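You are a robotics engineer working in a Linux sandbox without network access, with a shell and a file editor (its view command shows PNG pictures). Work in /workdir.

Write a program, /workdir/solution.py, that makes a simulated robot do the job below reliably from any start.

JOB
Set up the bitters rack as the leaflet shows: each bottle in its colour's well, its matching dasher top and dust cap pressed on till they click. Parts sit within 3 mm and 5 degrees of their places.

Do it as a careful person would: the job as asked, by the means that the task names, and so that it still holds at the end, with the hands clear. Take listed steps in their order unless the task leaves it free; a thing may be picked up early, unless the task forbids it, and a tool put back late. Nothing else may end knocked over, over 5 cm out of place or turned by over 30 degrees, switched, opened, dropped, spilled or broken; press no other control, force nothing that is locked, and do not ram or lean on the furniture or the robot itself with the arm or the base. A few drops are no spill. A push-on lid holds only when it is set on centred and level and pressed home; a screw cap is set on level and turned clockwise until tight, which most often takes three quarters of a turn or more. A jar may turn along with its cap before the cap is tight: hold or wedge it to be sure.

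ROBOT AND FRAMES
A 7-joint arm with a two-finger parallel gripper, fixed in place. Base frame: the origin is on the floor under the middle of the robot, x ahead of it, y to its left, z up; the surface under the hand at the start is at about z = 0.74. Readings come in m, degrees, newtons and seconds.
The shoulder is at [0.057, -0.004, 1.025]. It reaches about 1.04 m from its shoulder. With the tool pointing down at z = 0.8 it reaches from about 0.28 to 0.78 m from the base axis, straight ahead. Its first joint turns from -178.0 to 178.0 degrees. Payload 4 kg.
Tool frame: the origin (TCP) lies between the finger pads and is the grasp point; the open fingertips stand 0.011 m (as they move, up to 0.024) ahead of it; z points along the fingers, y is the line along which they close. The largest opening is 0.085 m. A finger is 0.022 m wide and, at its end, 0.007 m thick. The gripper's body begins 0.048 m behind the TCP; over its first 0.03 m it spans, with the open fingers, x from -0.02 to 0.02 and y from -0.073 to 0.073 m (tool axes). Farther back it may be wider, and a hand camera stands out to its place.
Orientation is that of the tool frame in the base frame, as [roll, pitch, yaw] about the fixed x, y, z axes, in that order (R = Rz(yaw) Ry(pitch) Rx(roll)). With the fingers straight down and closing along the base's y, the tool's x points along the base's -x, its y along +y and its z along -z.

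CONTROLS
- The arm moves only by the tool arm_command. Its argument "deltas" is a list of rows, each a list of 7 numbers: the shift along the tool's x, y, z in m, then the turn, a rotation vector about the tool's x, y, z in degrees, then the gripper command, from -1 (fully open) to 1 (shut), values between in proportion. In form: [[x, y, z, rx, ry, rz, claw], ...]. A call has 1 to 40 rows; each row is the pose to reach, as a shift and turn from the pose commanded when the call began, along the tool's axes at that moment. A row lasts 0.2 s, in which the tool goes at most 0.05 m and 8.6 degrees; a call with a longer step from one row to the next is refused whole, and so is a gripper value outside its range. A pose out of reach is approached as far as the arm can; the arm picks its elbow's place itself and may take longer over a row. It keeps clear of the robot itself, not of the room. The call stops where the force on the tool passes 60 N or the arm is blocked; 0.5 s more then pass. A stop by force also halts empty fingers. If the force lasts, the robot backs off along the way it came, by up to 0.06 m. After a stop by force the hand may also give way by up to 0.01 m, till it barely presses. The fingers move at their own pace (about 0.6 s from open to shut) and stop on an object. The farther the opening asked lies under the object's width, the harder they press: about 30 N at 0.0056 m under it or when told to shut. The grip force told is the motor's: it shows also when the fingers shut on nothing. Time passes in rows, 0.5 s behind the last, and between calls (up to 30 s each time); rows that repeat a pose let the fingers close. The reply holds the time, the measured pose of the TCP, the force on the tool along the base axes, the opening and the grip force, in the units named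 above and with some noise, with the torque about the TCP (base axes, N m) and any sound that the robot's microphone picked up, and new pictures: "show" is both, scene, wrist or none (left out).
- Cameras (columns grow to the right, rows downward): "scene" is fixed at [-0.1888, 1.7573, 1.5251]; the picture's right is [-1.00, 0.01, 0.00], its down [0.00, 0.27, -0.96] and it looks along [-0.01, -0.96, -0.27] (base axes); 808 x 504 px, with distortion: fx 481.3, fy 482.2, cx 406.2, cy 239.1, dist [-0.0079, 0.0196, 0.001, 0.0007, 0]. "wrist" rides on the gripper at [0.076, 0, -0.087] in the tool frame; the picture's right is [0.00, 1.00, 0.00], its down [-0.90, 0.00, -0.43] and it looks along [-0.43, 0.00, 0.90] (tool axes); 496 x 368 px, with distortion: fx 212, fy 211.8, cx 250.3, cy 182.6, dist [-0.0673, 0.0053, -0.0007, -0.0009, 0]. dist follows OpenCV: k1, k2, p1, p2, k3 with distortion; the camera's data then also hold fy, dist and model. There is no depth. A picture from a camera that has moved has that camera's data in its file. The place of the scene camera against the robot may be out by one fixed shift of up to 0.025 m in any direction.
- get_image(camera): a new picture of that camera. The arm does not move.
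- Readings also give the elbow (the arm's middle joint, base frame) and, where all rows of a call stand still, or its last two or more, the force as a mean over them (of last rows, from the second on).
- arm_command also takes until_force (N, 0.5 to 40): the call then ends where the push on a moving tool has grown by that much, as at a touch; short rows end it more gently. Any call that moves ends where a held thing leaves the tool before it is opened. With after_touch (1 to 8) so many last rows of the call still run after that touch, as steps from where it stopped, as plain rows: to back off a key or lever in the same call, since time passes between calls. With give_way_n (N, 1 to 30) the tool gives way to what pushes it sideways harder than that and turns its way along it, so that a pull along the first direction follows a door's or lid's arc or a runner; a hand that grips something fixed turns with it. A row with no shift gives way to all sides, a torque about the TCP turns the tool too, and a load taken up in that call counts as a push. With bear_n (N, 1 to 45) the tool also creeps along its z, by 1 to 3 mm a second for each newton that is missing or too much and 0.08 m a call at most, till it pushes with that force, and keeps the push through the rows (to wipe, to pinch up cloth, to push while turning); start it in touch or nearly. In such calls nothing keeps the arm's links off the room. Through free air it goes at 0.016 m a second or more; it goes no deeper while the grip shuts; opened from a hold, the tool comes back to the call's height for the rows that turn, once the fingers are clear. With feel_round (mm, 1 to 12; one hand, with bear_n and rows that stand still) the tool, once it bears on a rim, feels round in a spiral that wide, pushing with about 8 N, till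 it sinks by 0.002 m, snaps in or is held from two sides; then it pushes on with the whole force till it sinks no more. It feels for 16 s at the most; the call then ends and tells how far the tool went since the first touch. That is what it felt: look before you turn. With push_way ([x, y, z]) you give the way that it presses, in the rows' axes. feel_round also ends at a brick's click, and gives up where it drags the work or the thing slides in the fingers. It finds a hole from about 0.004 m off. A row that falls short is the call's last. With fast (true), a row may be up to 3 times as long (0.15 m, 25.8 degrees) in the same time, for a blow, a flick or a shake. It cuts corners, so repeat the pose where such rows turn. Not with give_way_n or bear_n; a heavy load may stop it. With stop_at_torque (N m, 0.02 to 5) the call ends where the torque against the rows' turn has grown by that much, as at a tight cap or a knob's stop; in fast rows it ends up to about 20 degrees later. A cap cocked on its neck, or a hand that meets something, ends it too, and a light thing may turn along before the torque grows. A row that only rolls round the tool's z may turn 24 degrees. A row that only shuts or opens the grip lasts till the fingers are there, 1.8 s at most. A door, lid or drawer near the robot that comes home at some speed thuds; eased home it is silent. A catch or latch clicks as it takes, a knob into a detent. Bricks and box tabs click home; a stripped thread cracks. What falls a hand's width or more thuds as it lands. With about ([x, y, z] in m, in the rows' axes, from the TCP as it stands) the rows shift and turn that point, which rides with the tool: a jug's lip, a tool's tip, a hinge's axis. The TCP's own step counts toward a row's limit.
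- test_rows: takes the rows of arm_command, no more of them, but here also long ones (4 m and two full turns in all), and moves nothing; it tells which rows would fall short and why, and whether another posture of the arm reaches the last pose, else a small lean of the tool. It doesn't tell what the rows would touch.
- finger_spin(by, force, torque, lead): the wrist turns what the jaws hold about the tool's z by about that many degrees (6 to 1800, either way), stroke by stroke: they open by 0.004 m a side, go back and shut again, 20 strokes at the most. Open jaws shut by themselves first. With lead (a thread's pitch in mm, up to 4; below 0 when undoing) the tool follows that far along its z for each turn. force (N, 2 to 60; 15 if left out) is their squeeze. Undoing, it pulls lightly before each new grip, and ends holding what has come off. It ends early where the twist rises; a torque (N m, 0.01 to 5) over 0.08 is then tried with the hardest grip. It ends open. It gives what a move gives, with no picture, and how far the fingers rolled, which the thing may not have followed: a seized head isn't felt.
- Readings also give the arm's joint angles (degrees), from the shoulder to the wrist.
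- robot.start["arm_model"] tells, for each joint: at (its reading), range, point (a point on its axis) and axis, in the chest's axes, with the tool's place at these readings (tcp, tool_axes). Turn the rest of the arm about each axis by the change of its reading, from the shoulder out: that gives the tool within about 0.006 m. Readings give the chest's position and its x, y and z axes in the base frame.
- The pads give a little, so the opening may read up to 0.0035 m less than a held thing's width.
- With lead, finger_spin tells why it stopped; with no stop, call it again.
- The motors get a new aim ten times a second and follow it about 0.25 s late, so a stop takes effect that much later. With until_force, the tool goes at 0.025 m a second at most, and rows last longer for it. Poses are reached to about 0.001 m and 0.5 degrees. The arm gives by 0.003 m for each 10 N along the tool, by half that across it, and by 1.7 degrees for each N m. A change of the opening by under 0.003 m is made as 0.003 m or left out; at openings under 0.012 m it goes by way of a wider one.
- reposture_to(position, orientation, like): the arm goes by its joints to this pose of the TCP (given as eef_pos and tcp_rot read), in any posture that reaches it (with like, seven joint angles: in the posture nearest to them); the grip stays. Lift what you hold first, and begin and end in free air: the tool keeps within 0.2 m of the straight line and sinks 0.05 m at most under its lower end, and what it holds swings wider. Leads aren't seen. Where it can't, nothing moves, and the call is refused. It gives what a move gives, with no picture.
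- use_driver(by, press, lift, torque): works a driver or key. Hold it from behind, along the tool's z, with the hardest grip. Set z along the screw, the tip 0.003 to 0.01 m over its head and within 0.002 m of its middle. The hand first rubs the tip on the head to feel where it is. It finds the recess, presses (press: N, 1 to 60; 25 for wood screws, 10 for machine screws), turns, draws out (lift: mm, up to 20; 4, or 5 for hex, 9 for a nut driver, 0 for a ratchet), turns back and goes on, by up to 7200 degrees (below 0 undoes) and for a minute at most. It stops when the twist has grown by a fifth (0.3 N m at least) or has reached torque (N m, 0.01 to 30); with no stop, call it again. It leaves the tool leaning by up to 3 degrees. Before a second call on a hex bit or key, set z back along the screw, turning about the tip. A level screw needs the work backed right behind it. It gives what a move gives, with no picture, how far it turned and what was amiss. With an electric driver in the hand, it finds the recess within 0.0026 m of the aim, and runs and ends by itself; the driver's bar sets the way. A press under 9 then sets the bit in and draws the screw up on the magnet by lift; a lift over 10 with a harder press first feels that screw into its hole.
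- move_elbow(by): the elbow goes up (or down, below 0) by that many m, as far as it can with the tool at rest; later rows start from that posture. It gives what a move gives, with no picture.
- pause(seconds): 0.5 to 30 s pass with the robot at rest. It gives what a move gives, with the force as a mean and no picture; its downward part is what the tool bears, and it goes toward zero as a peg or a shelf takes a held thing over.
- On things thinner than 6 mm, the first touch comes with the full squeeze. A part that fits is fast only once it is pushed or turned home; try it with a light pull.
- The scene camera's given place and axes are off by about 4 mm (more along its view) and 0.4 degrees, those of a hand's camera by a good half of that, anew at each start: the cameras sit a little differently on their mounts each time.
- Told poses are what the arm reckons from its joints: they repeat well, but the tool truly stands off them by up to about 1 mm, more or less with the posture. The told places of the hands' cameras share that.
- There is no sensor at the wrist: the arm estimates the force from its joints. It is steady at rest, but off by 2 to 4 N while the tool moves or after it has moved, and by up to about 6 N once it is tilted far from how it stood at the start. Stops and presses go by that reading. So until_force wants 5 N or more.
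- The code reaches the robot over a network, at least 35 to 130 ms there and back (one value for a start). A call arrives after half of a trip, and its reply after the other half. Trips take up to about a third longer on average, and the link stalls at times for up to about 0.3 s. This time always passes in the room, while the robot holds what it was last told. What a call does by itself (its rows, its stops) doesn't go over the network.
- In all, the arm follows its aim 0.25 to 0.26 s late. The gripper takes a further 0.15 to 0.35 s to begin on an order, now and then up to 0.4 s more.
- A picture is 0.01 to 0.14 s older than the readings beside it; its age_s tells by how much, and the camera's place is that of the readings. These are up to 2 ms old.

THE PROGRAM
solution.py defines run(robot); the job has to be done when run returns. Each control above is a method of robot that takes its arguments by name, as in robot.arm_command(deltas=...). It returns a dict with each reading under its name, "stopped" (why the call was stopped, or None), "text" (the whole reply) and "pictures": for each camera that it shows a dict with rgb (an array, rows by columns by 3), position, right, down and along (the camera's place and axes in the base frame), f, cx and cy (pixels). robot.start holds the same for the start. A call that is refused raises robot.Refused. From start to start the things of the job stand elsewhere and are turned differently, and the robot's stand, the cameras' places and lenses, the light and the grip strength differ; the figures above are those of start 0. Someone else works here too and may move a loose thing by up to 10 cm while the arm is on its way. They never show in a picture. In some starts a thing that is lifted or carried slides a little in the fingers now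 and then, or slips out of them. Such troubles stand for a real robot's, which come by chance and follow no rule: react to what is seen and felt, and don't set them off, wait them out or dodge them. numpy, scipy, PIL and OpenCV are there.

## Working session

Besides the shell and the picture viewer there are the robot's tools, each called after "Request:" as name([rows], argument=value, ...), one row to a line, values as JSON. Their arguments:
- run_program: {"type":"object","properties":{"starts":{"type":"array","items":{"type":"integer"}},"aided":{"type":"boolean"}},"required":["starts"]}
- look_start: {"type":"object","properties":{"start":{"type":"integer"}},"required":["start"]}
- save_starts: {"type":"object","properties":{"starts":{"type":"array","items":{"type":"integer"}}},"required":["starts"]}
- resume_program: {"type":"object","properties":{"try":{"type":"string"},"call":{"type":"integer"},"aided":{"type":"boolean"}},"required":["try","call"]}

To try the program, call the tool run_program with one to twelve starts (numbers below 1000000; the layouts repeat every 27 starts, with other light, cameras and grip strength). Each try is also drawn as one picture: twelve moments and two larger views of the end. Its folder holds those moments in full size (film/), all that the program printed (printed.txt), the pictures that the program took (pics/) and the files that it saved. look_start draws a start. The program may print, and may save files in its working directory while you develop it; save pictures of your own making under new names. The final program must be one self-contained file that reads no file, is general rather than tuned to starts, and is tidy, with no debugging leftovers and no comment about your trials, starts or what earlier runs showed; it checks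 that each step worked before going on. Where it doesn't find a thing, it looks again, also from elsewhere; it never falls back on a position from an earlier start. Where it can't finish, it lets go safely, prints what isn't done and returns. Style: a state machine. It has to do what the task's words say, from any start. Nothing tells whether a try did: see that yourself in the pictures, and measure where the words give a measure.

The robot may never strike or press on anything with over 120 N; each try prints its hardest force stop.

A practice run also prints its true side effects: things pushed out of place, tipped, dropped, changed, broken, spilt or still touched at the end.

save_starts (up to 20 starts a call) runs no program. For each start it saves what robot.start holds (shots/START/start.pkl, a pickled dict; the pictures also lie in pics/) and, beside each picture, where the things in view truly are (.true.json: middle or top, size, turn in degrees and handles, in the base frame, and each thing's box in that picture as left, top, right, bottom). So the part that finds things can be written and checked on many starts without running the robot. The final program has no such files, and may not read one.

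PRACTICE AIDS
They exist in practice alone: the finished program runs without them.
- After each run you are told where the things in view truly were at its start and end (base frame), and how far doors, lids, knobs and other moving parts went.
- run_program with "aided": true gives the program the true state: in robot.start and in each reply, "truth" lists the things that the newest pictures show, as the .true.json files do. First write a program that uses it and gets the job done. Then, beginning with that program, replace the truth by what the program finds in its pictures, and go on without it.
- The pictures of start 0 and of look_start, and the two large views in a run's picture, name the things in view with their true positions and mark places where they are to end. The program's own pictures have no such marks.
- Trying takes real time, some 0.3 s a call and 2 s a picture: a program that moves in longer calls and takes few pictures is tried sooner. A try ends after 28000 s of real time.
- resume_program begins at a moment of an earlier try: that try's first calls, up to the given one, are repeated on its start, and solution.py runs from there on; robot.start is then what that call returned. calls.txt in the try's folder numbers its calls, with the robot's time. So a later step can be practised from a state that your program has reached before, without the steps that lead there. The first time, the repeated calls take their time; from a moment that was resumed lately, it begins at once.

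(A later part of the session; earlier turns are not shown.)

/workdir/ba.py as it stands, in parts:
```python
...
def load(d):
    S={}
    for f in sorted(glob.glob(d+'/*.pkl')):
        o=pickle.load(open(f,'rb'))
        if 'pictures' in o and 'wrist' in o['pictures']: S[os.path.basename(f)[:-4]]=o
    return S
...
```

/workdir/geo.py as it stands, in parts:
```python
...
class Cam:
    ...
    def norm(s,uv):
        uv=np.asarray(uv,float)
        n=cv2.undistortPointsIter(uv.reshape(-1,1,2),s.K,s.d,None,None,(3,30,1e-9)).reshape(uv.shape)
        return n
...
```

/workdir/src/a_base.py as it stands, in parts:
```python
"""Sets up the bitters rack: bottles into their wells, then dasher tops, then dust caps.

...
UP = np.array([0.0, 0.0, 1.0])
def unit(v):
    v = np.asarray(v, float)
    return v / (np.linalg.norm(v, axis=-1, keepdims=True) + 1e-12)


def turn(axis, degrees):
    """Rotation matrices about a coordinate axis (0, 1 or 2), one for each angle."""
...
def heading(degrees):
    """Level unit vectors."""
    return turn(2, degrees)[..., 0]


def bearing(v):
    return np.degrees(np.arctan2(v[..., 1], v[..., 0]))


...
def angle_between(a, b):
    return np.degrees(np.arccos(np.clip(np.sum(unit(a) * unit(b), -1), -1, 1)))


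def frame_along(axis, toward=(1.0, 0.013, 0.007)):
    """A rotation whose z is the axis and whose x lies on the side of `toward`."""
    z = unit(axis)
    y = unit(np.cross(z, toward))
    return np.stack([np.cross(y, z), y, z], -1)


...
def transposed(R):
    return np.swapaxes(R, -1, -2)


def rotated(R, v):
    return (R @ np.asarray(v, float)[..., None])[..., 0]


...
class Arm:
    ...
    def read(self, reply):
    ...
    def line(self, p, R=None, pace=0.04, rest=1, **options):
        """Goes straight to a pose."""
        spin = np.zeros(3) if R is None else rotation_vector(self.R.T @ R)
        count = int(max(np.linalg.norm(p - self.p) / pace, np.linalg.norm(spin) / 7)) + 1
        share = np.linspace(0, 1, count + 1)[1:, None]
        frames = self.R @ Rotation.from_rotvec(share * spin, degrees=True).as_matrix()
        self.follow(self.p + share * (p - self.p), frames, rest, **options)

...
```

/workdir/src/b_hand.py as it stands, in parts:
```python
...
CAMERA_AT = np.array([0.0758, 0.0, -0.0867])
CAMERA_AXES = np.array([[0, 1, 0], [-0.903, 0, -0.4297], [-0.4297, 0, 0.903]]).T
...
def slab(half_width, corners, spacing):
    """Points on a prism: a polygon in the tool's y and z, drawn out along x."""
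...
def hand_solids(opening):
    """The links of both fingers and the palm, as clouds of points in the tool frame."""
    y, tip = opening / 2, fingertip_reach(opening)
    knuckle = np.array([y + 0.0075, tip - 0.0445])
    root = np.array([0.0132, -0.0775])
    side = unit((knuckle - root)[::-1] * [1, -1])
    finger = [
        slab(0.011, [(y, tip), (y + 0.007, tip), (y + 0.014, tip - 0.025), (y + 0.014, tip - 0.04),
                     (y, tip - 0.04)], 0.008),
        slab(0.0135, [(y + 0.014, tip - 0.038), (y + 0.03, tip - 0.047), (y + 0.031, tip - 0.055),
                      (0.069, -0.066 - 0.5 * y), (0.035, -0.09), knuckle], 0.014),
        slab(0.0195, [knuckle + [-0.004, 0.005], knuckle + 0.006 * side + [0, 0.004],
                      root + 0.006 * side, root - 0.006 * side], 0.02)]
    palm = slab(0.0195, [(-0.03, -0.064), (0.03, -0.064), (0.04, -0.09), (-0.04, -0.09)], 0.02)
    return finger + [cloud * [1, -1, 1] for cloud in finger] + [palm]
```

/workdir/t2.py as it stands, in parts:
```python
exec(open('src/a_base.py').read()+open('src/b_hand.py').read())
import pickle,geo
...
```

View /workdir/tmp/a.png

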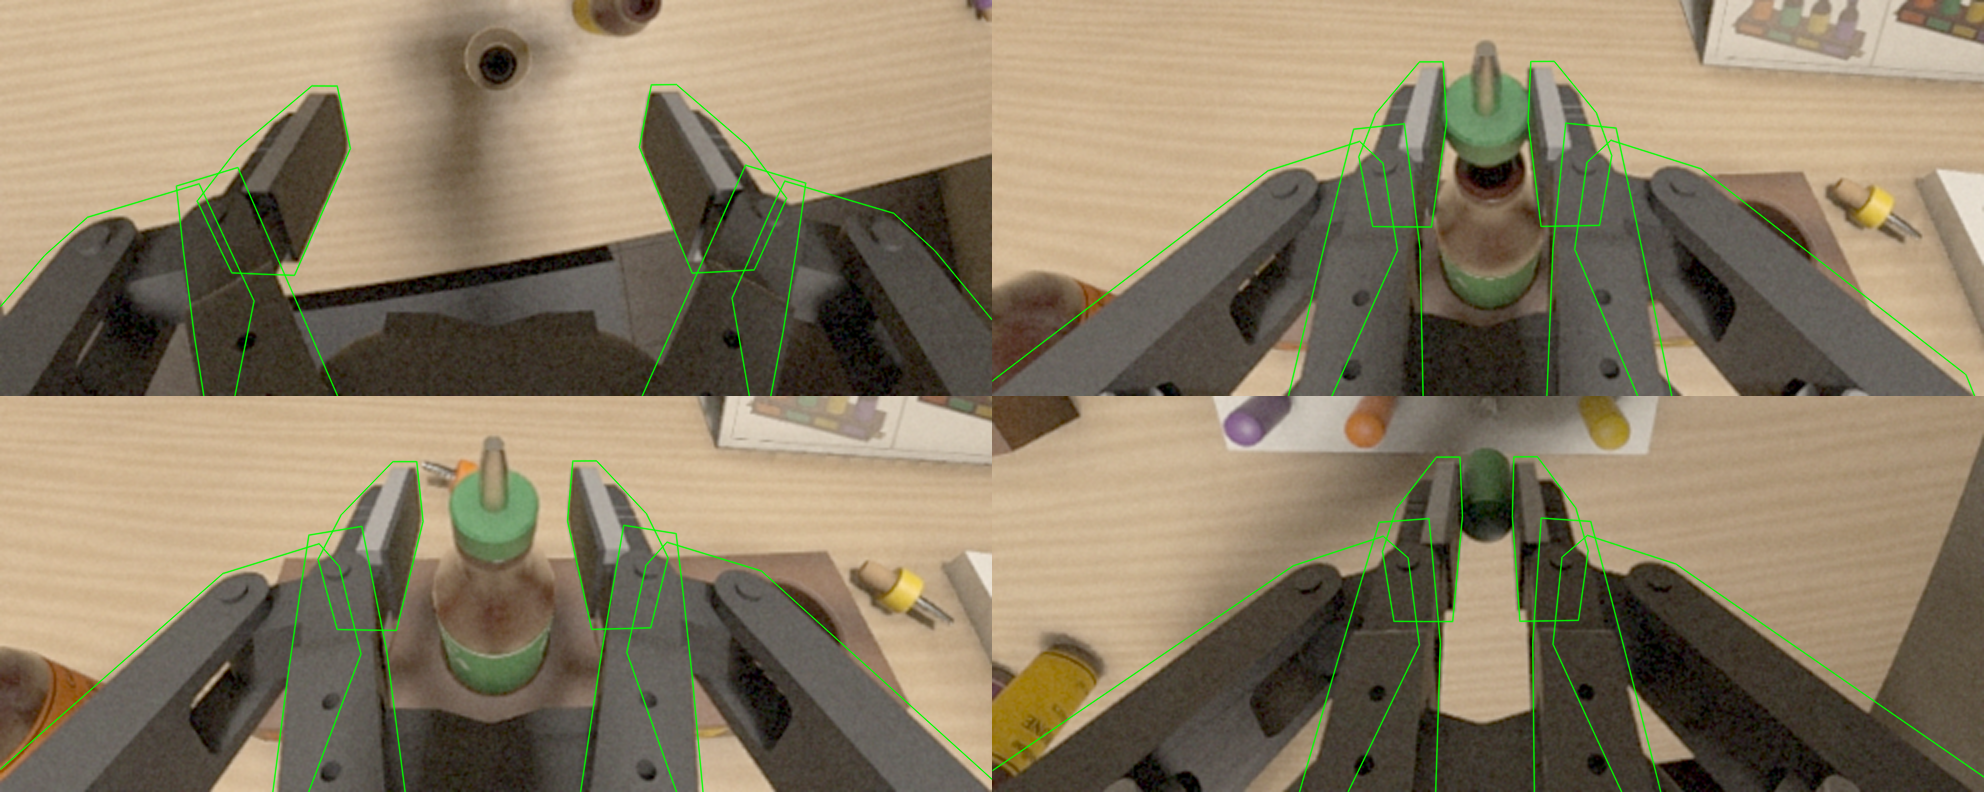

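```bash
cd /workdir && cat > t3.py <<'EOF'
import pickle,geo,glob,cv2,numpy as np
np.set_printoptions(precision=2,suppress=True,linewidth=200)
W=500; pan=[np.zeros((W,W,3),np.float32) for _ in range(3)]
def px(u,v): return np.clip(((u+1.6)/3.6*W).astype(int),0,W-1),np.clip(((1.4-v)/4.2*W).astype(int),0,W-1)
sets=[sorted(glob.glob(f'runs/009_start{s}/s*.pkl')) for s in (2,3,4,5,6,7,9,10,15)]+[glob.glob('runs/006_start7/*.pkl')+glob.glob('runs/008_start7/*.pkl')]
for fs in sets:
    S=[pickle.load(open(f,'rb')) for f in fs]; F=[]
    for o in S:
        im=cv2.GaussianBlur(o['pictures']['wrist']['rgb'].astype(np.float32),(0,0),0.8); L=np.log(im+4); F.append((np.stack([L[...,0]-L[...,1],L[...,2]-L[...,1]],-1)[:215].reshape(-1,2),im[:215].reshape(-1,3)))
    C=np.vstack([f[0] for f in F]); I=np.vstack([f[1] for f in F]); wood=(I[:,1]>90)&(C[:,0]-C[:,1]>0.3); w=np.median(C[wood],0); g=np.median(I[wood,1]); 
    print(fs[0],w,g,np.array([np.percentile(f[1][:,1],80) for f in F]))
    C=C-w+[0.25,-0.39]; x,y=px(C[:,0],C[:,1]); m=I.max(1)
    for k,(a,b) in enumerate(((15,45),(45,90),(90,256))):
        s=(m>=a)&(m<b); np.add.at(pan[k],(y[s],x[s]),I[s,::-1]/m[s,None])
out=[]
for p in pan:
    n=p.max(2,keepdims=True); im=(p/(n+1e-6)*np.clip(0.3+np.log(n+1e-6)/7,0,1)*255).astype(np.uint8)
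    for t in np.arange(-2.5,2,0.5):
        x,y=px(np.array([t]),np.array([t])); cv2.line(im,(int(x[0]),0),(int(x[0]),8),(255,255,255)); cv2.putText(im,f'{t}',(int(x[0])-10,20),0,.35,(255,255,255)); cv2.putText(im,f'{t}',(0,int(y[0])+3),0,.35,(255,255,255))
    out.append(im)
cv2.imwrite('tmp/a.png',np.hstack(out))
EOF
python t3.py
```

```text
runs/009_start2/s0.pkl [ 0.24 -0.36] 129.16039 [143.4  143.1  148.32 138.39 135.2  120.95 139.36 135.23 140.53 126.79]
runs/009_start3/s0.pkl [ 0.25 -0.37] 119.99959 [126.36 132.72 129.22 126.6  111.02 112.03 134.52 134.95 118.66 131.35]
runs/009_start4/s0.pkl [ 0.15 -0.29] 103.97932 [105.49 114.29 113.41 110.23  99.37  78.3  108.29 114.32 108.36 112.53]
runs/009_start5/s0.pkl [ 0.24 -0.35] 117.23134 [131.51 125.2  132.37 133.36 111.3   96.5  124.54 127.37 123.93 117.13]
runs/009_start6/s0.pkl [ 0.22 -0.31] 117.17427 [116.1  128.57 133.98 135.96 109.51 100.15 120.5  129.86 120.61 126.65]
runs/009_start7/s0.pkl [ 0.23 -0.35] 128.7463 [137.66 137.21 147.46 137.32 136.65 134.56 138.73 142.4  124.68 126.36]
runs/009_start9/s0.pkl [ 0.23 -0.31] 124.877686 [130.41 142.39 135.53 146.59 117.98 105.6  127.5  133.21 133.99 137.48]
runs/009_start10/s0.pkl [ 0.2  -0.36] 125.63296 [126.36 143.69 138.6  127.23 129.24 121.87 132.34 127.71 138.55 133.47]
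runs/009_start15/s0.pkl [ 0.26 -0.36] 121.81104 [125.95 126.12 132.05 117.28  99.77 118.3  128.3  129.96 128.51 132.9 ]
runs/006_start7/b5.pkl [ 0.23 -0.35] 127.63692 [132.62 136.12 135.58 131.25 117.74 134.63 130.7  144.99 140.12 143.2  133.56 130.89 147.08 128.79 131.75 126.45 136.85 141.9 ]
```

View /workdir/tmp/a.png

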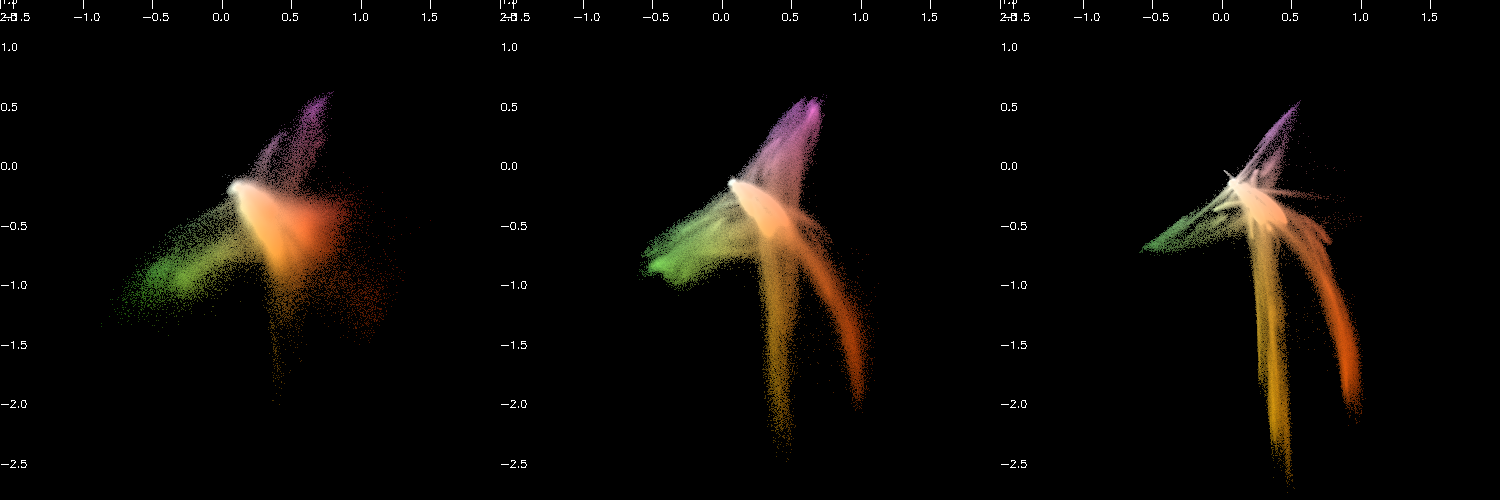

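```bash
cd /workdir && python - <<'EOF'
s=open('src/b_hand.py').read()
s=s.replace("""palm = slab(0.0195, [(-0.03, -0.064), (0.03, -0.064), (0.04, -0.09), (-0.04, -0.09)], 0.02)""","""palm = slab(0.0375, [(-0.03, -0.064), (0.03, -0.064), (0.04, -0.09), (-0.04, -0.09)], 0.02)""")
open('src/b_hand.py','w').write(s)
EOF
cat > src/c_view.py <<'EOF'

# ---------------------------------------------------------------------------- pictures

COLOURS = ("purple", "yellow", "green", "orange")
WOOD_CHROMA = np.array([0.25, -0.39])  # the table's log(red / green) and log(blue / green)


def ramp(value, zero, one):
    return np.clip((value - zero) / (one - zero), 0, 1)


def chroma(rgb):
    """Log colour ratios and brightness of a picture."""
    soft = cv2.GaussianBlur(rgb.astype(np.float32), (0, 0), 0.7)
    log = np.log(soft + 4)
    return log[..., ::2] - log[..., 1:2], soft.max(-1)


def colour_cast(pictures):
    """The camera's tint, taken from the table, which fills most of the bright pixels."""
    ratios, bright = chroma(np.vstack([picture["rgb"] for picture in pictures]))
    wood = (bright > np.percentile(bright, 70)) & (ratios[..., 0] - ratios[..., 1] > 0.25)
    return (np.median(ratios[wood], 0) - WOOD_CHROMA).astype(np.float32)


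def material_maps(rgb, cast):
    """For each material, how much each pixel looks like it (0 to 1)."""
    ratios, bright = chroma(rgb)
    u, v = np.moveaxis(ratios - cast, -1, 0)
    level = bright / np.percentile(bright, 85)
    dim, lit = ramp(level, 0.55, 0.2), ramp(bright, 8, 16)
    maps = {
        "purple": ramp(v, -0.2, 0.1) * ramp(u, 0.17, 0.3) * lit,
        "yellow": ramp(v + 0.25 * dim, -0.6, -1.0) * ramp(u + 0.1 * v, 0.52, 0.4) * lit,
        "green": ramp(u, 0.08, -0.14) * ramp(v, -0.2, -0.35) * lit,
        "orange": ramp(v + 0.15 * dim, -0.5, -0.75) * ramp(u + 0.1 * v - 0.15 * dim, 0.38, 0.55) * lit,
        "white": ramp(u - v, 0.48, 0.36) * ramp(level, 0.3, 0.5),
        "brown": ramp(u + 0.6 * v, 0.06, 0.16) * ramp(level, 0.85, 0.7)}
    maps["wood"] = (ramp(np.abs(u + 0.6 * v), 0.14, 0.07) * ramp(np.abs(v + 0.48), 0.26, 0.18)
                    * ramp(level, 0.3, 0.5))
    return maps


def edge_map(rgb):
    """The colour gradient's tensor (xx, xy, yy), relative to the brightness nearby."""
    image = cv2.GaussianBlur(rgb.astype(np.float32), (0, 0), 0.6)
    scale = 8 * (cv2.GaussianBlur(image.mean(-1), (0, 0), 4) + 25)[..., None]
    gx, gy = (cv2.Sobel(image, -1, dx, 1 - dx) / scale for dx in (1, 0))
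    return np.stack([(gx * gx).sum(-1), (gx * gy).sum(-1), (gy * gy).sum(-1)], -1)


def sample(image, pixels, method=cv2.INTER_LINEAR):
    flat = pixels.reshape(-1, pixels.shape[-2], 2).astype(np.float32)
    return cv2.remap(image, flat, None, method).reshape(pixels.shape[:-1] + image.shape[2:])


def mounted(correction):
    """The camera's place and axes in the tool frame, given a shift (m) and a turn (degrees)."""
    spin = Rotation.from_rotvec(correction[..., 3:], degrees=True).as_matrix()
    return CAMERA_AT + correction[..., :3], spin @ CAMERA_AXES


class View:
    """A picture of the wrist camera, prepared for fitting."""

    def __init__(self, shot, cast, correction):
        picture, self.tool_p, self.tool_R, self.opening = shot
        self.focal = np.array([picture["f"], picture.get("fy", picture["f"])], np.float32)
        self.centre = np.array([picture["cx"], picture["cy"]], np.float32)
        self.distortion = [float(k) for k in picture.get("dist", np.zeros(5))]
        self.maps = material_maps(picture["rgb"], cast)
        self.edges = edge_map(picture["rgb"])
        self.mount(correction)

    def mount(self, correction):
        at, axes = mounted(correction)
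        self.eye, self.axes = self.tool_p + self.tool_R @ at, self.tool_R @ axes
        self.open = np.zeros(self.edges.shape[:2], np.float32)
        self.open[3:-3, 3:-3] = 1
        for cloud in hand_solids(self.opening):
            self.cover(cloud @ self.tool_R.T + self.tool_p)

    def cover(self, points):
        """Marks what a convex solid hides."""
        local = (points - self.eye) @ self.axes
        local = local[np.hypot(local[:, 0], local[:, 1]) < 2.0 * local[:, 2]]
        if len(local):
            cv2.fillConvexPoly(self.open, cv2.convexHull(np.int32(self.pixels(local).round())), 0)

    def pixels(self, local):
        """Projects points given in the camera's frame."""
        depth = np.maximum(local[..., 2], 0.48 * np.hypot(local[..., 0], local[..., 1]) + 1e-6)
        x, y = local[..., 0] / depth, local[..., 1] / depth
        k1, k2, p1, p2, k3 = self.distortion
        r2 = x * x + y * y
        grow = 1 + r2 * (k1 + r2 * (k2 + r2 * k3)) + 2 * (p1 * y + p2 * x)
        return np.stack([x * grow + p2 * r2, y * grow + p1 * r2], -1) * self.focal + self.centre

    def project(self, points):
        return self.pixels((points - self.eye) @ self.axes)

    def sees(self, points):
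        return sample(self.open, self.project(points)) > 0.99

    def ray(self, pixel):
        flat = (pixel - self.centre) / self.focal
        for _ in range(12):
            flat = flat + (pixel - self.pixels(np.r_[flat, 1])) / self.focal
        return self.axes @ np.r_[flat, 1]

    def spots(self, colour):
        """The ray to each patch of a colour, with the patch's area at unit distance."""
        patch = (self.maps[colour] * self.open > 0.5).astype(np.uint8)
        _, _, stats, middles = cv2.connectedComponentsWithStats(patch)
        return [(self.ray(middle), area / self.focal.prod())
                for middle, area in zip(middles[1:], stats[1:, cv2.CC_STAT_AREA]) if area >= 10]


# ---------------------------------------------------------------------------- fitting

@dataclass
class Sketch:
    """What a thing should look like in one view, as points in the thing's own frame."""
    view: View
    edges: np.ndarray
    tangents: np.ndarray
    edge_weights: np.ndarray
    material: str
    probes: np.ndarray
    probe_weights: np.ndarray  # above 0 where the material should show, below 0 where not
    seen: float  # the share of the sketch that nothing hides

    def terms(self, p, R, camera=None):
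        """How well the edges and the material agree with the picture, for many poses."""
        eye, axes = camera or (self.view.eye, self.view.axes)
        origin = rotated(transposed(axes), p - eye)[:, None].astype(np.float32)
        spin = (transposed(R) @ axes).astype(np.float32)
        local = self.edges @ spin + origin
        pixels = self.view.pixels(local)
        step = self.view.pixels(local + 1e-3 * self.tangents @ spin) - pixels
        tx, ty = step[..., 0], step[..., 1]
        xx, xy, yy = np.moveaxis(sample(self.view.edges, pixels, cv2.INTER_CUBIC), -1, 0)
        across = ((xx - yy) * (ty * ty - tx * tx) - 4 * xy * tx * ty) / (tx * tx + ty * ty + 1e-9)
        sharp = np.sqrt(np.maximum(across, 0))
        shown = sample(self.view.maps[self.material], self.view.pixels(self.probes @ spin + origin))
        return (sharp / (sharp + 0.15)) @ self.edge_weights, shown @ self.probe_weights

    def score(self, p, R, camera=None):
        edges, material = self.terms(p, R, camera)
        return edges + 0.3 * material


def sketch(view, p, R, edges, tangents, material, probes, inside, hidden=None):
    """Makes a sketch from those points that the view shows; None if they are too few."""
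    def visible(points):
        world = points @ R.T + p
        return view.sees(world) & (True if hidden is None else ~hidden(world, view.eye))

    length = np.linalg.norm(np.cross(tangents @ R.T, unit(edges @ R.T + p - view.eye)), axis=1)
    on, probed = visible(edges), visible(probes)
    seen = min(length[on].sum() / length.sum(), probed[inside].mean() if inside.any() else 1)
    if seen < 0.15:
        return None
    inside = inside[probed]
    weights = np.where(inside, 1 / max(inside.sum(), 1), -1 / max((~inside).sum(), 1))
    return Sketch(view, np.float32(edges[on]), np.float32(tangents[on]), length[on] / length[on].sum(),
                  material, np.float32(probes[probed]), weights, seen)


def mean_score(sketches, p, R):
    return sum(s.seen * s.score(p, R) for s in sketches) / sum(s.seen for s in sketches)


def climb(score, start, spread, rounds=10, count=80):
    """Maximises a function of many rows at once, by the cross-entropy method."""
    random = np.random.default_rng(0)
    mean, root = np.array(start, float), np.diag(np.array(spread, float))
    for _ in range(rounds):
        half = random.standard_normal((count // 2, len(mean))) @ root.T
        trials = mean + np.vstack([half, -half])
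        best = trials[np.argsort(-score(trials))[:count // 6]]
        scatter = (best - mean).T @ (best - mean) / len(best)
        root = np.linalg.cholesky(0.3 * root @ root.T + 0.7 * scatter + 1e-16 * np.eye(len(mean)))
        mean = best.mean(0)
    return mean


def circle(centre, radius, count):
    """Points and tangents of a level circle."""
    angles = np.arange(count) * 360 / count
    return np.asarray(centre) + radius * heading(angles), heading(angles + 90)


def segment(a, b, count):
    a, b = np.array(a, float), np.array(b, float)
    return a + np.linspace(0.04, 0.96, count)[:, None] * (b - a), np.tile(unit(b - a), (count, 1))


def joined(curves):
    return tuple(np.vstack(column) for column in zip(*curves))


class Shape:
    """A part that is round about its z, which points up once the part is in its place."""

    def __init__(self, name, profile, rings, coloured, spacing):
        self.name, self.coloured, self.spacing = name, np.array(coloured) / 1e3, spacing / 1e3
        self.heights, self.radii = np.array(profile, float).T / 1e3
        self.low, self.high, self.girth = self.heights[0], self.heights[-1], self.radii.max()
        self.rings = joined([circle([0, 0, h / 1e3], r / 1e3, int(6.3 * r / spacing) + 6) for h, r in rings])

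    def radius(self, h):
        return np.interp(h, self.heights, self.radii, left=0, right=0)

    def first_hit(self, points, eye):
        """Where the sight lines through points enter the part: how far past the point, and how high."""
        ahead = np.linspace(-1, 1, 161) * (self.high - self.low)
        walk = points[:, None] + ahead[:, None] * unit(points - eye)[:, None]
        within = np.hypot(walk[..., 0], walk[..., 1]) < self.radius(walk[..., 2]) - 2e-4
        first, hit = within.argmax(1), within.any(1)
        return np.where(hit, ahead[first], np.inf), np.where(hit, walk[np.arange(len(points)), first, 2], np.inf)

    def outline(self, eye):
        """The silhouette and the rings that are visible from a point."""
        h = np.arange(self.low + self.spacing / 2, self.high, self.spacing)
        r, slope = self.radius(h), (self.radius(h + 1e-4) - self.radius(h - 1e-4)) / 2e-4
        cosine = (r + slope * (eye[2] - h)) / (np.hypot(eye[0], eye[1]) + 1e-9)
        h, r, slope, cosine = (a[np.abs(cosine) < 1] for a in (h, r, slope, cosine))
        curves = [self.rings]
        for side in (-1, 1):
            out = heading(bearing(eye) + side * np.degrees(np.arccos(cosine)))
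            curves.append((r[:, None] * out + h[:, None] * UP, unit(slope[:, None] * out + UP)))
        points, tangents = joined(curves)
        visible = self.first_hit(points, eye)[0] > -1e-3
        return points[visible], tangents[visible]

    def sketch(self, view, p, R, colour, hidden=None):
        eye = (view.eye - p) @ R
        edges, tangents = self.outline(eye)
        rim = np.abs(edges[:, 2] - self.coloured.mean()) < np.ptp(self.coloured) / 2 + 1e-4
        across = unit(np.cross(tangents[rim], edges[rim] - eye)) * np.linalg.norm(eye) / view.focal[0]
        probes = np.vstack([edges[rim][i::2] + side * gap * across[i::2]
                            for i, gap in enumerate((1.5, 3.5)) for side in (-1, 1)])
        height = self.first_hit(probes, eye)[1]
        inside = (height >= self.coloured[0]) & (height <= self.coloured[1])
        return sketch(view, p, R, edges, tangents, colour, probes, inside, hidden)


# Profiles and rings are (height, radius) in mm.
BOTTLE = Shape("bottle", [(0, 22), (2, 23.5), (78, 23.5), (86, 21.5), (100, 12.5), (104, 11.8), (121, 11.8),
                          (122, 12.5), (128, 12.5)],
               rings=[(12, 23.5), (62, 23.5), (128, 12.3), (128, 8)], coloured=(12, 62), spacing=3.5)
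TOP = Shape("dasher top", [(-22, 6), (-18, 7.5), (-6.01, 7.5), (-6, 13), (6, 13), (6.01, 4), (20, 4), (30, 2.5)],
            rings=[(-22, 6), (-6, 7.5), (-6, 13), (6, 13), (6, 4), (30, 2.5)], coloured=(-6, 6), spacing=1.8)
CAP = Shape("dust cap", [(0, 8), (26, 8), (28.5, 6.5), (30, 3)],
            rings=[(0, 8), (27, 7.5)], coloured=(0, 30), spacing=1.8)
EOF
cat > dv.py <<'EOF'
import glob,pickle,os,time,sys
exec(''.join(open(f).read() for f in sorted(glob.glob('/workdir/src/*.py'))))
np.set_printoptions(precision=4,suppress=True,linewidth=200)
def shot(o): return (o['pictures']['wrist'],np.array(o['eef_pos']),Rotation.from_euler('xyz',o['tcp_rot'],degrees=True).as_matrix(),o['width'])
def ld(f): o=pickle.load(open(f,'rb')); return o.get('o',o)
def mkview(o,cast,cor):
    v=View(shot(o),cast,cor); v.rgb=o['pictures']['wrist']['rgb']; v.truth=o.get('truth'); return v
_x=np.load('/workdir/runs/005_start7/cal.npy'); COR7=np.r_[CAMERA_AXES@_x[:3],CAMERA_AXES@np.degrees(_x[3:])]; CAST7=np.float32([-0.02,0.04])
def zoom(v,P,half=0.04,n=300,sk=None,gamma=0.65,txt=''):
    c=v.project(np.array(P)[None])[0]; hp=max(half*v.focal[0]/max(((P-v.eye)@v.axes)[2],0.03),8); s=n/(2*hp)
    M=np.array([[s,0,n/2-s*c[0]],[0,s,n/2-s*c[1]]]); im=cv2.warpAffine(np.ascontiguousarray(v.rgb[...,::-1]),M,(n,n),flags=cv2.INTER_CUBIC); im=((im/255)**gamma*255).astype(np.uint8)
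    for k,p,R in sk or []:
        if k is None: continue
        for u in v.project(k.edges@R.T+p): cv2.circle(im,tuple(np.int32((M@[*u,1])*16)),14,(255,255,0),-1,cv2.LINE_AA,4)
    cv2.putText(im,txt,(3,12),0,.42,(255,255,255)); return im
def montage(ims,cols,f='/workdir/tmp/a.png'):
    ims=list(ims)
    while len(ims)%cols: ims.append(ims[0]*0)
    cv2.imwrite(f,np.vstack([np.hstack(ims[i:i+cols]) for i in range(0,len(ims),cols)]))
EOF
cat > t4.py <<'EOF'
from dv import *
V={os.path.basename(f)[:-4]:mkview(ld(f),CAST7,COR7) for f in sorted(glob.glob('runs/005_start7/*.pkl'))}
T={(t['name'],tuple(t['centre'])) for v in V.values() for t in v.truth}
B=[np.array(c)-[0,0,0.064] for n,c in sorted(T) if n=='bitters bottle']; print(B)
L=[]
for b in B:
    for n,v in V.items():
        k=BOTTLE.sketch(v,b,np.eye(3),'green')
        if k and k.seen>0.9: L.append((np.linalg.norm(b+0.06*UP-v.eye)/np.sin(np.radians(angle_between(v.eye-b-0.06*UP,UP))),n,b,k))
L.sort(key=lambda l:l[0])
montage([zoom(V[n],b+0.07*UP,0.075,480,[(k,b,np.eye(3))],txt=n) for _,n,b,k in L[:8]],4)
EOF
python t4.py
```

```text
[array([ 0.379, -0.057,  0.74 ]), array([ 0.401, -0.152,  0.74 ]), array([0.581, 0.084, 0.74 ]), array([0.583, 0.195, 0.74 ])]Traceback (most recent call last):
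  File "/workdir/t4.py", line 8, in <module>
    k=BOTTLE.sketch(v,b,np.eye(3),'green')
  File "<string>", line 457, in sketch
  File "<string>", line 371, in sketch
  File "<string>", line 368, in visible
  File "<string>", line 314, in sees
  File "<string>", line 264, in sample
ValueError: cannot reshape array of size 0 into shape (0,2)
```

View /workdir/tmp/a.png

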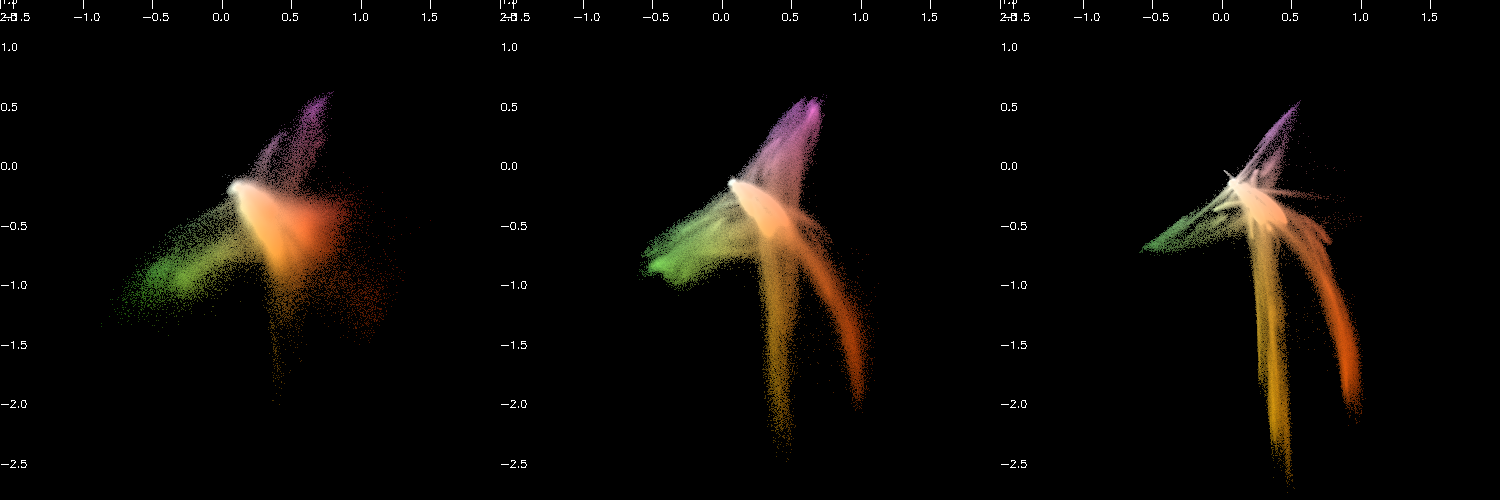

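```bash
cd /workdir && python - <<'EOF'
s=open('src/c_view.py').read()
s=s.replace("""def sample(image, pixels, method=cv2.INTER_LINEAR):
""","""def sample(image, pixels, method=cv2.INTER_LINEAR):
    if not pixels.size:
        return np.zeros(pixels.shape[:-1] + image.shape[2:])
""")
open('src/c_view.py','w').write(s)
s=open('t4.py').read()
s=s.replace("glob.glob('runs/005_start7/*.pkl')","glob.glob('runs/005_start7/*.pkl')+glob.glob('runs/009_start7/*.pkl')").replace("L[:8]],4)","L[:4]],4)")
open('t4.py','w').write(s)
EOF
python t4.py
```

```text
[array([ 0.379, -0.057,  0.74 ]), array([ 0.401, -0.152,  0.74 ]), array([0.581, 0.084, 0.74 ]), array([0.583, 0.195, 0.74 ])]
```

View /workdir/tmp/a.png

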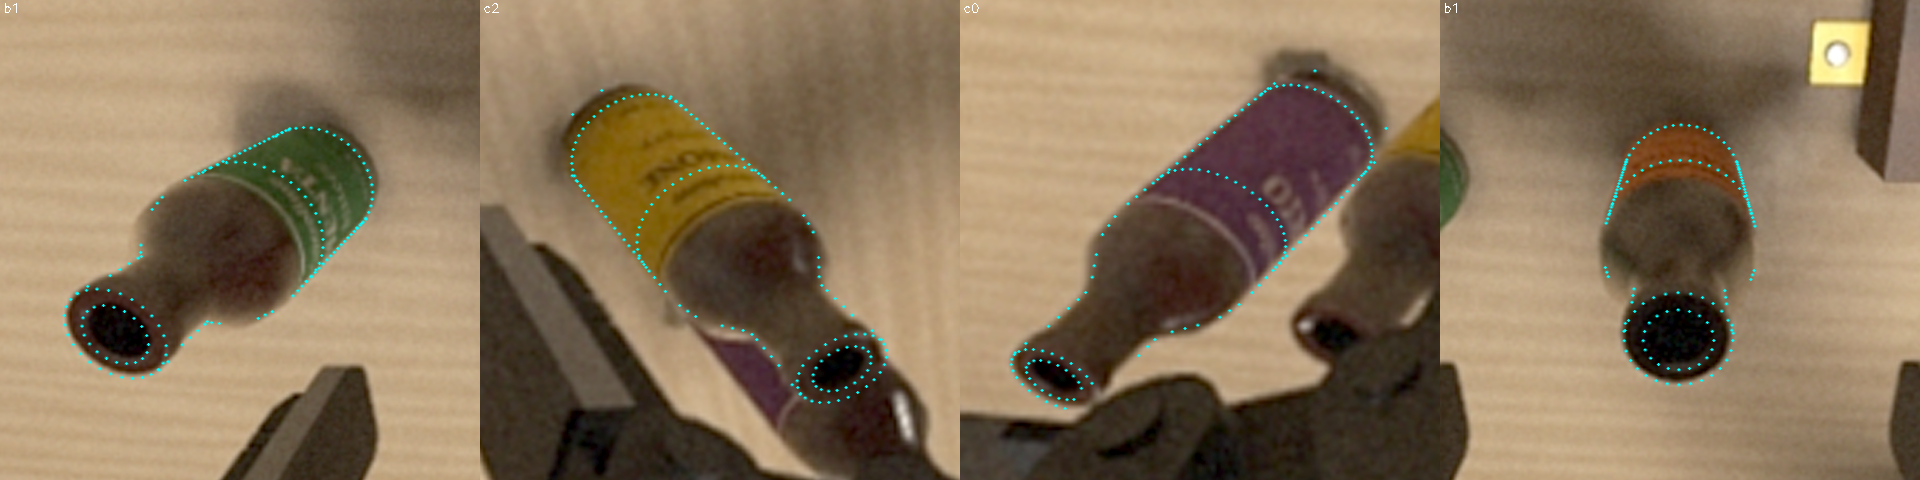

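```bash
cd /workdir && python - <<'EOF'
s=open('src/c_view.py').read()
s=s.replace('''def circle(centre, radius, count):''','''def freedoms(shifts=(), turns=()):
    """Rows of shift (m) and turn (degrees): the ways in which a pose is in doubt, and how much."""
    return np.array([np.r_[v, 0, 0, 0] for v in shifts] + [np.r_[0, 0, 0, v] for v in turns], float)


def level_freedoms(shift, yaw=None):
    return freedoms(shift * np.eye(3)[:2], [] if yaw is None else [yaw * UP])


def displaced(p, R, moves):
    return p + moves[..., :3], Rotation.from_rotvec(moves[..., 3:], degrees=True).as_matrix() @ R


@dataclass
class Fit:
    p: np.ndarray
    R: np.ndarray
    edges: float = 0.0
    material: float = 0.0
    seen: float = 0.0

    @property
    def score(self):
        return self.edges + 0.3 * self.material


def refine(model, views, p, R, moves, material, hidden=None, pull=0.0, passes=(1.0, 0.3), rounds=8):
    """Fits a model's pose to the views; `pull` draws it toward the pose given."""
    offset = np.zeros(len(moves))
    for spread in passes:
        pose = displaced(p, R, offset @ moves)
        sketches = [s for s in (model.sketch(view, *pose, material, hidden) for view in views) if s]
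        if not sketches:
            return Fit(p, R)
        offset = climb(lambda x: mean_score(sketches, *displaced(p, R, x @ moves))
                       - pull * np.log1p(x * x).sum(1), offset, [spread] * len(moves), rounds)
    p, R = displaced(p, R, offset @ moves)
    seen = np.array([s.seen for s in sketches])
    edges, shown = seen @ np.array([np.ravel(s.terms(p[None], R[None])) for s in sketches]) / seen.sum()
    return Fit(p, R, edges, shown, seen.sum())


def circle(centre, radius, count):''')
open('src/c_view.py','w').write(s)
EOF
cat > t5.py <<'EOF'
from dv import *
V={f[5:8]+os.path.basename(f)[:-4]:mkview(ld(f),CAST7,COR7) for f in sorted(glob.glob('runs/005_start7/*.pkl')+glob.glob('runs/009_start7/*.pkl')+['runs/006_start7/b0.pkl'])}
T={(t['name'],tuple(t['centre'])) for v in V.values() for t in v.truth}
B=[np.array(c)-[0,0,0.064] for n,c in sorted(T) if n=='bitters bottle']; C=['purple','yellow','orange','green']
def mk(x):
    l0,l1,rb,s0,s1,r1,s2,r2,s3,rn,rl,ht,bore,hl=x
    return Shape('b',[(0,22),(2,rb),(s0,rb),(s1,r1),(s2,r2),(s3,rn),(hl,rn),(hl+1,rl),(ht,rl)],[(l0,rb),(l1,rb),(ht,rl),(ht,bore)],(l0,l1),3.5)
x=np.array([12,73,23.5,78,86,21.5,94,16,101,11.8,12.2,128,8,121.]); I=np.eye(3)
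sel=[]
for b,c in zip(B,C):
    vs=sorted([v for v in V.values() if (k:=mk(x).sketch(v,b,I,c)) and k.seen>.9 and k.terms(b[None],I[None])[1]>0.3],key=lambda v:np.linalg.norm(v.eye-b))[:5]
    t=time.time(); f=refine(mk(x),vs,b,I,level_freedoms(0.004),c); print(c,len(vs),(f.p-b)*1e3,f.edges,f.material,time.time()-t); sel.append((f.p,c,vs))
def tot(x):
    sh=mk(x); return np.mean([sh.sketch(v,p,I,c).terms(p[None],I[None])[0][0] for p,c,vs in sel for v in vs])
for it in range(2):
    for i,name in enumerate('l0,l1,rb,s0,s1,r1,s2,r2,s3,rn,rl,ht,bore,hl'.split(',')):
        if name in('s1','s2'): continue
        g=np.linspace(-1,1,9)*(1 if name[0] in 'rb' or name=='ht' else 3)/(1+it); sc=[tot(x+d*np.eye(len(x))[i]) for d in g]; x[i]+=g[np.argmax(sc)]
        if it: print(name,x[i],np.round(sc,3))
EOF
python t5.py
```

```text
purple 1 [-1.022   2.3113  0.    ] 0.6378728593051488 0.8403333101384376 0.10255575180053711
yellow 5 [0.8398 0.8047 0.    ] 0.5481255954997613 0.8334992915603234 0.48213887214660645
orange 5 [0.627  0.7278 0.    ] 0.5416427141939298 0.8491075366065312 0.4752042293548584
green 5 [0.3502 0.5226 0.    ] 0.5621236264257445 0.7963536645782681 0.4864521026611328
l0 10.5 [0.587 0.587 0.587 0.587 0.587 0.586 0.586 0.585 0.584]
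l1 77.5 [0.585 0.586 0.587 0.587 0.587 0.588 0.589 0.59  0.592]
rb 23.25 [0.587 0.589 0.591 0.591 0.592 0.591 0.59  0.588 0.587]
s0 73.5 [0.592 0.592 0.592 0.592 0.592 0.592 0.592 0.592 0.592]
r1 21.625 [0.59  0.591 0.591 0.592 0.592 0.592 0.592 0.591 0.59 ]
r2 16.25 [0.592 0.592 0.592 0.592 0.592 0.592 0.592 0.592 0.592]
s3 104.0 [0.59  0.59  0.592 0.592 0.592 0.592 0.592 0.592 0.592]
rn 11.175 [0.591 0.591 0.592 0.592 0.592 0.592 0.592 0.592 0.592]
rl 11.825 [0.58  0.584 0.589 0.591 0.592 0.592 0.592 0.592 0.59 ]
ht 127.125 [0.589 0.59  0.591 0.592 0.592 0.592 0.592 0.592 0.591]
bore 7.875 [0.591 0.592 0.592 0.593 0.592 0.592 0.59  0.589 0.588]
hl 119.125 [0.592 0.592 0.592 0.593 0.593 0.593 0.593 0.592 0.592]
```

```bash
cd /workdir && cat >> t5.py <<'EOF'
hs=np.arange(0,90,1.0)
for p,c,vs in sel[1:]:
    A=[]
    for v in vs:
        if angle_between(v.eye-p-0.07*UP,UP)<28: continue
        P=np.array([p+0.0235*heading(bearing(v.eye-p)+a)+hs[:,None]*1e-3*UP for a in(-30,-15,0,15,30)]); A.append(sample(v.maps[c],v.project(P)).mean(0))
    if A: print(c,len(A),(np.mean(A,0)*9.9).astype(int)[:20].tolist(),(np.mean(A,0)*9.9).astype(int)[68:88].tolist())
EOF
sed -i 's/for it in range(2):/for it in range(0):/' t5.py; python t5.py
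cat > t6.py <<'EOF'
from dv import *
V={f[5:8]+os.path.basename(f)[:-4]:mkview(ld(f),CAST7,COR7) for f in sorted(glob.glob('runs/005_start7/*.pkl'))}
T={tuple(t['centre']):t for v in V.values() for t in v.truth if t['name']=='dasher top'}
ims=[]
for c,t in T.items():
    c=np.array(c); col=max(COLOURS,key=lambda k:sum(sample(v.maps[k],v.project(c[None]))[0] for v in V.values()))
    vs=sorted([v for v in V.values() if v.sees(c[None])[0]],key=lambda v:np.linalg.norm(v.eye-c))[:3]
    t0=time.time(); e=90-t['tilt']; best=[]
    for yaw in range(0,360,20):
        a=turn(2,yaw)@turn(1,-e)[:,0]; p=c-0.004*a
        best.append(refine(TOP,vs[:2],p,frame_along(a),level_freedoms(0.002,8),col,passes=(1,),rounds=4))
    best.sort(key=lambda f:-f.score); f=best[0]
    f=refine(TOP,vs,f.p,f.R,level_freedoms(0.001,4),col)
    print(col,t['tilt'],t['yaw'],bearing(f.R[:,2]).round(),((f.p+0.004*f.R[:,2]-c)*1e3).round(1),round(f.edges,2),round(f.material,2),[(int(bearing(b.R[:,2])),round(b.score,2)) for b in best[:6]],round(time.time()-t0,1))
    ims+=[zoom(v,f.p,0.04,320,[(TOP.sketch(v,f.p,f.R,col),f.p,f.R)]) for v in vs]
montage(ims,6)
EOF
python t6.py
```

```text
purple 1 [-1.022   2.3113  0.    ] 0.6378728593051488 0.8403333101384376 0.08893871307373047
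yellow 5 [0.8398 0.8047 0.    ] 0.5481255954997613 0.8334992915603234 0.485598087310791
orange 5 [0.627  0.7278 0.    ] 0.5416427141939298 0.8491075366065312 0.37795019149780273
green 5 [0.3502 0.5226 0.    ] 0.5621236264257445 0.7963536645782681 0.3213465213775635
yellow 3 [0, 0, 0, 0, 0, 1, 3, 5, 7, 8, 8, 9, 9, 9, 9, 9, 9, 9, 9, 9] [9, 9, 9, 9, 9, 9, 9, 9, 9, 9, 9, 9, 9, 7, 4, 2, 0, 0, 0, 0]
orange 1 [0, 0, 0, 0, 1, 1, 3, 4, 6, 8, 9, 9, 9, 9, 9, 9, 9, 9, 9, 9] [9, 9, 9, 9, 9, 9, 9, 9, 9, 9, 9, 9, 8, 5, 2, 0, 0, 0, 0, 0]
green 3 [0, 0, 0, 0, 0, 0, 0, 0, 0, 0, 1, 2, 3, 5, 6, 7, 8, 9, 9, 9] [8, 8, 9, 9, 9, 9, 9, 8, 7, 5, 4, 2, 1, 0, 0, 0, 0, 0, 0, 0]
orange 66 -95.0 85.0 [-0.5  0.1 -0. ] 0.46 0.81 [(85, np.float64(0.73)), (85, np.float64(0.73)), (84, np.float64(0.73)), (88, np.float64(0.66)), (77, np.float64(0.57)), (-111, np.float64(0.45))] 1.4
green 90 20.0 -160.0 [-0.1  0.2  0. ] 0.45 0.73 [(-159, np.float64(0.62)), (-158, np.float64(0.61)), (-160, np.float64(0.6)), (-152, np.float64(0.45)), (-168, np.float64(0.44)), (21, np.float64(0.43))] 1.4
yellow 90 44.0 -136.0 [ 0.  -0.3  0. ] 0.44 0.89 [(-136, np.float64(0.69)), (-135, np.float64(0.68)), (-136, np.float64(0.67)), (44, np.float64(0.54)), (-128, np.float64(0.53)), (51, np.float64(0.52))] 1.4
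purple 90 -171.0 8.0 [0.1 0.5 0. ] 0.51 0.73 [(8, np.float64(0.73)), (8, np.float64(0.71)), (7, np.float64(0.67)), (11, np.float64(0.62)), (-178, np.float64(0.56)), (-159, np.float64(0.53))] 1.3
```

View /workdir/tmp/a.png

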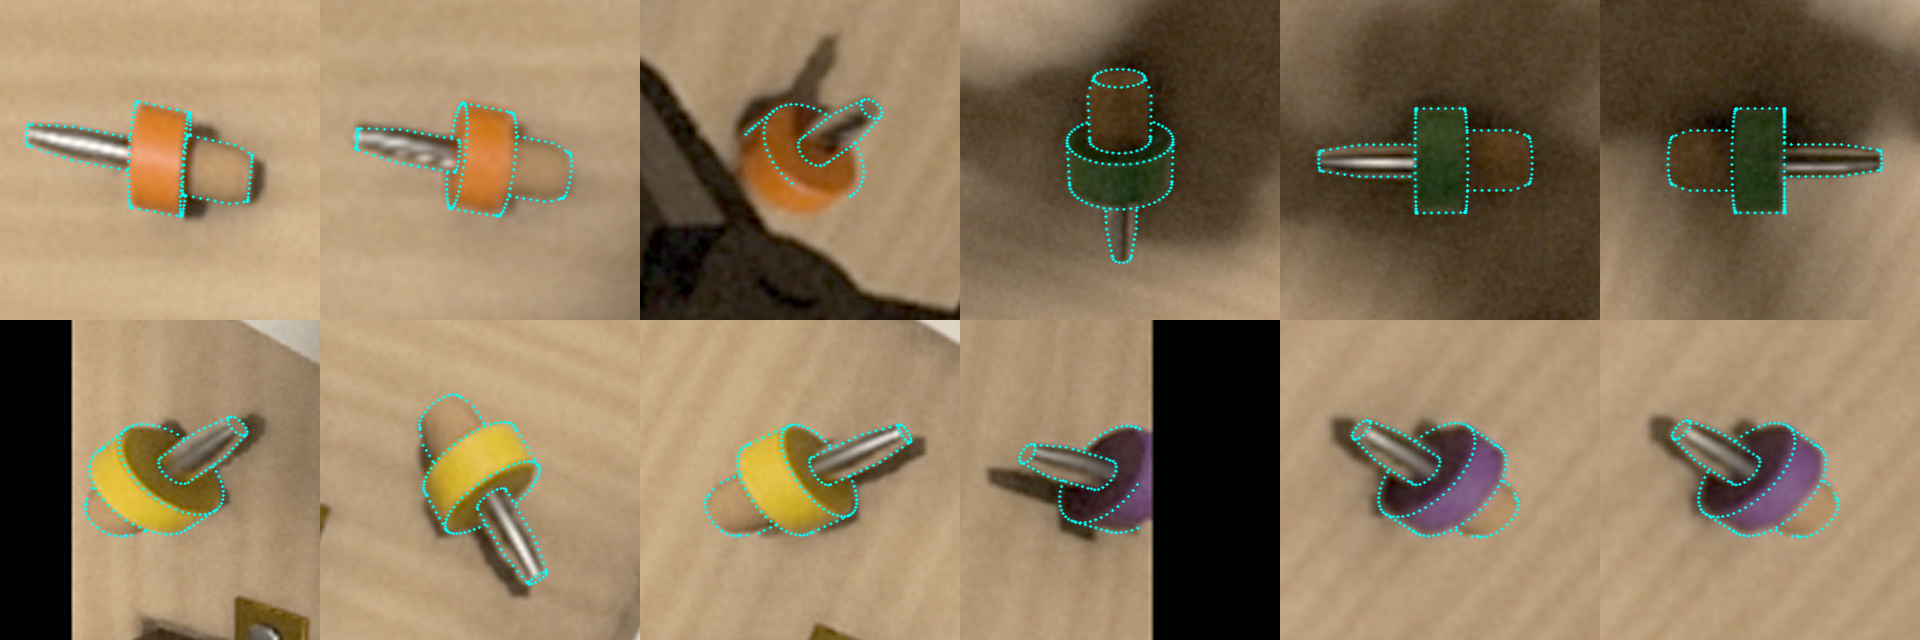

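```bash
cd /workdir && python - <<'EOF'
s=open('src/c_view.py').read()
a=s.index('BOTTLE = Shape'); b=s.index('TOP = Shape')
s=s[:a]+'''BOTTLE = Shape("bottle", [(0, 22), (2, 23.4), (80, 23.4), (86, 21.6), (94, 16.2), (103, 11.8), (128, 11.8)],
               rings=[(9, 23.4), (80, 23.4), (127.7, 11.9), (127.7, 7.8)], coloured=(9, 80), spacing=3.5)
'''+s[b:]
open('src/c_view.py','w').write(s)
EOF
cat > t7.py <<'EOF'
from dv import *
ims=[]
for s in (2,3,4,5,9,15):
    S=[ld(f) for f in sorted(glob.glob(f'runs/009_start{s}/s*.pkl'))]; cast=colour_cast([o['pictures']['wrist'] for o in S]); V=[mkview(o,cast,np.zeros(6)) for o in S]
    X,Y=np.meshgrid(np.arange(1.1,-0.2,-0.003),np.arange(0.9,-1.05,-0.003),indexing='ij'); G=np.stack([X,Y,X*0+0.76],-1)
    acc=0;n=1e-3
    for v in V:
        u=v.project(G); o=sample(v.open,u); acc=acc+o[...,None]*sample(np.dstack([v.maps['white'],v.maps['wood']*0.6,v.maps['brown']]),u); n=n+o[...,None]
    im=(acc/n*255).astype(np.uint8); cv2.putText(im,str(s),(3,12),0,.5,(255,255,255)); ims.append(im); print(s,cast,[ (t['centre'],t['yaw'],t['size']) for o in S for t in o['truth'] if t['name']=='leaflet'][:1])
montage(ims,3)
EOF
python t7.py
```

```text
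2 [-0.0212  0.0336] [([0.895, -0.413, 0.873], -86.0, [0.42, 0.193, 0.265])]
3 [-0.007   0.0291] [([0.863, -0.376, 0.873], -94.0, [0.42, 0.193, 0.265])]
4 [-0.1003  0.1026] [([0.855, -0.24, 0.873], -81.0, [0.42, 0.193, 0.265])]
5 [-0.0182  0.0504] [([0.893, -0.282, 0.873], -91.0, [0.42, 0.193, 0.265])]
9 [-0.0238  0.0863] [([0.906, -0.196, 0.873], -94.0, [0.42, 0.193, 0.265])]
15 [0.0028 0.0328] []
```

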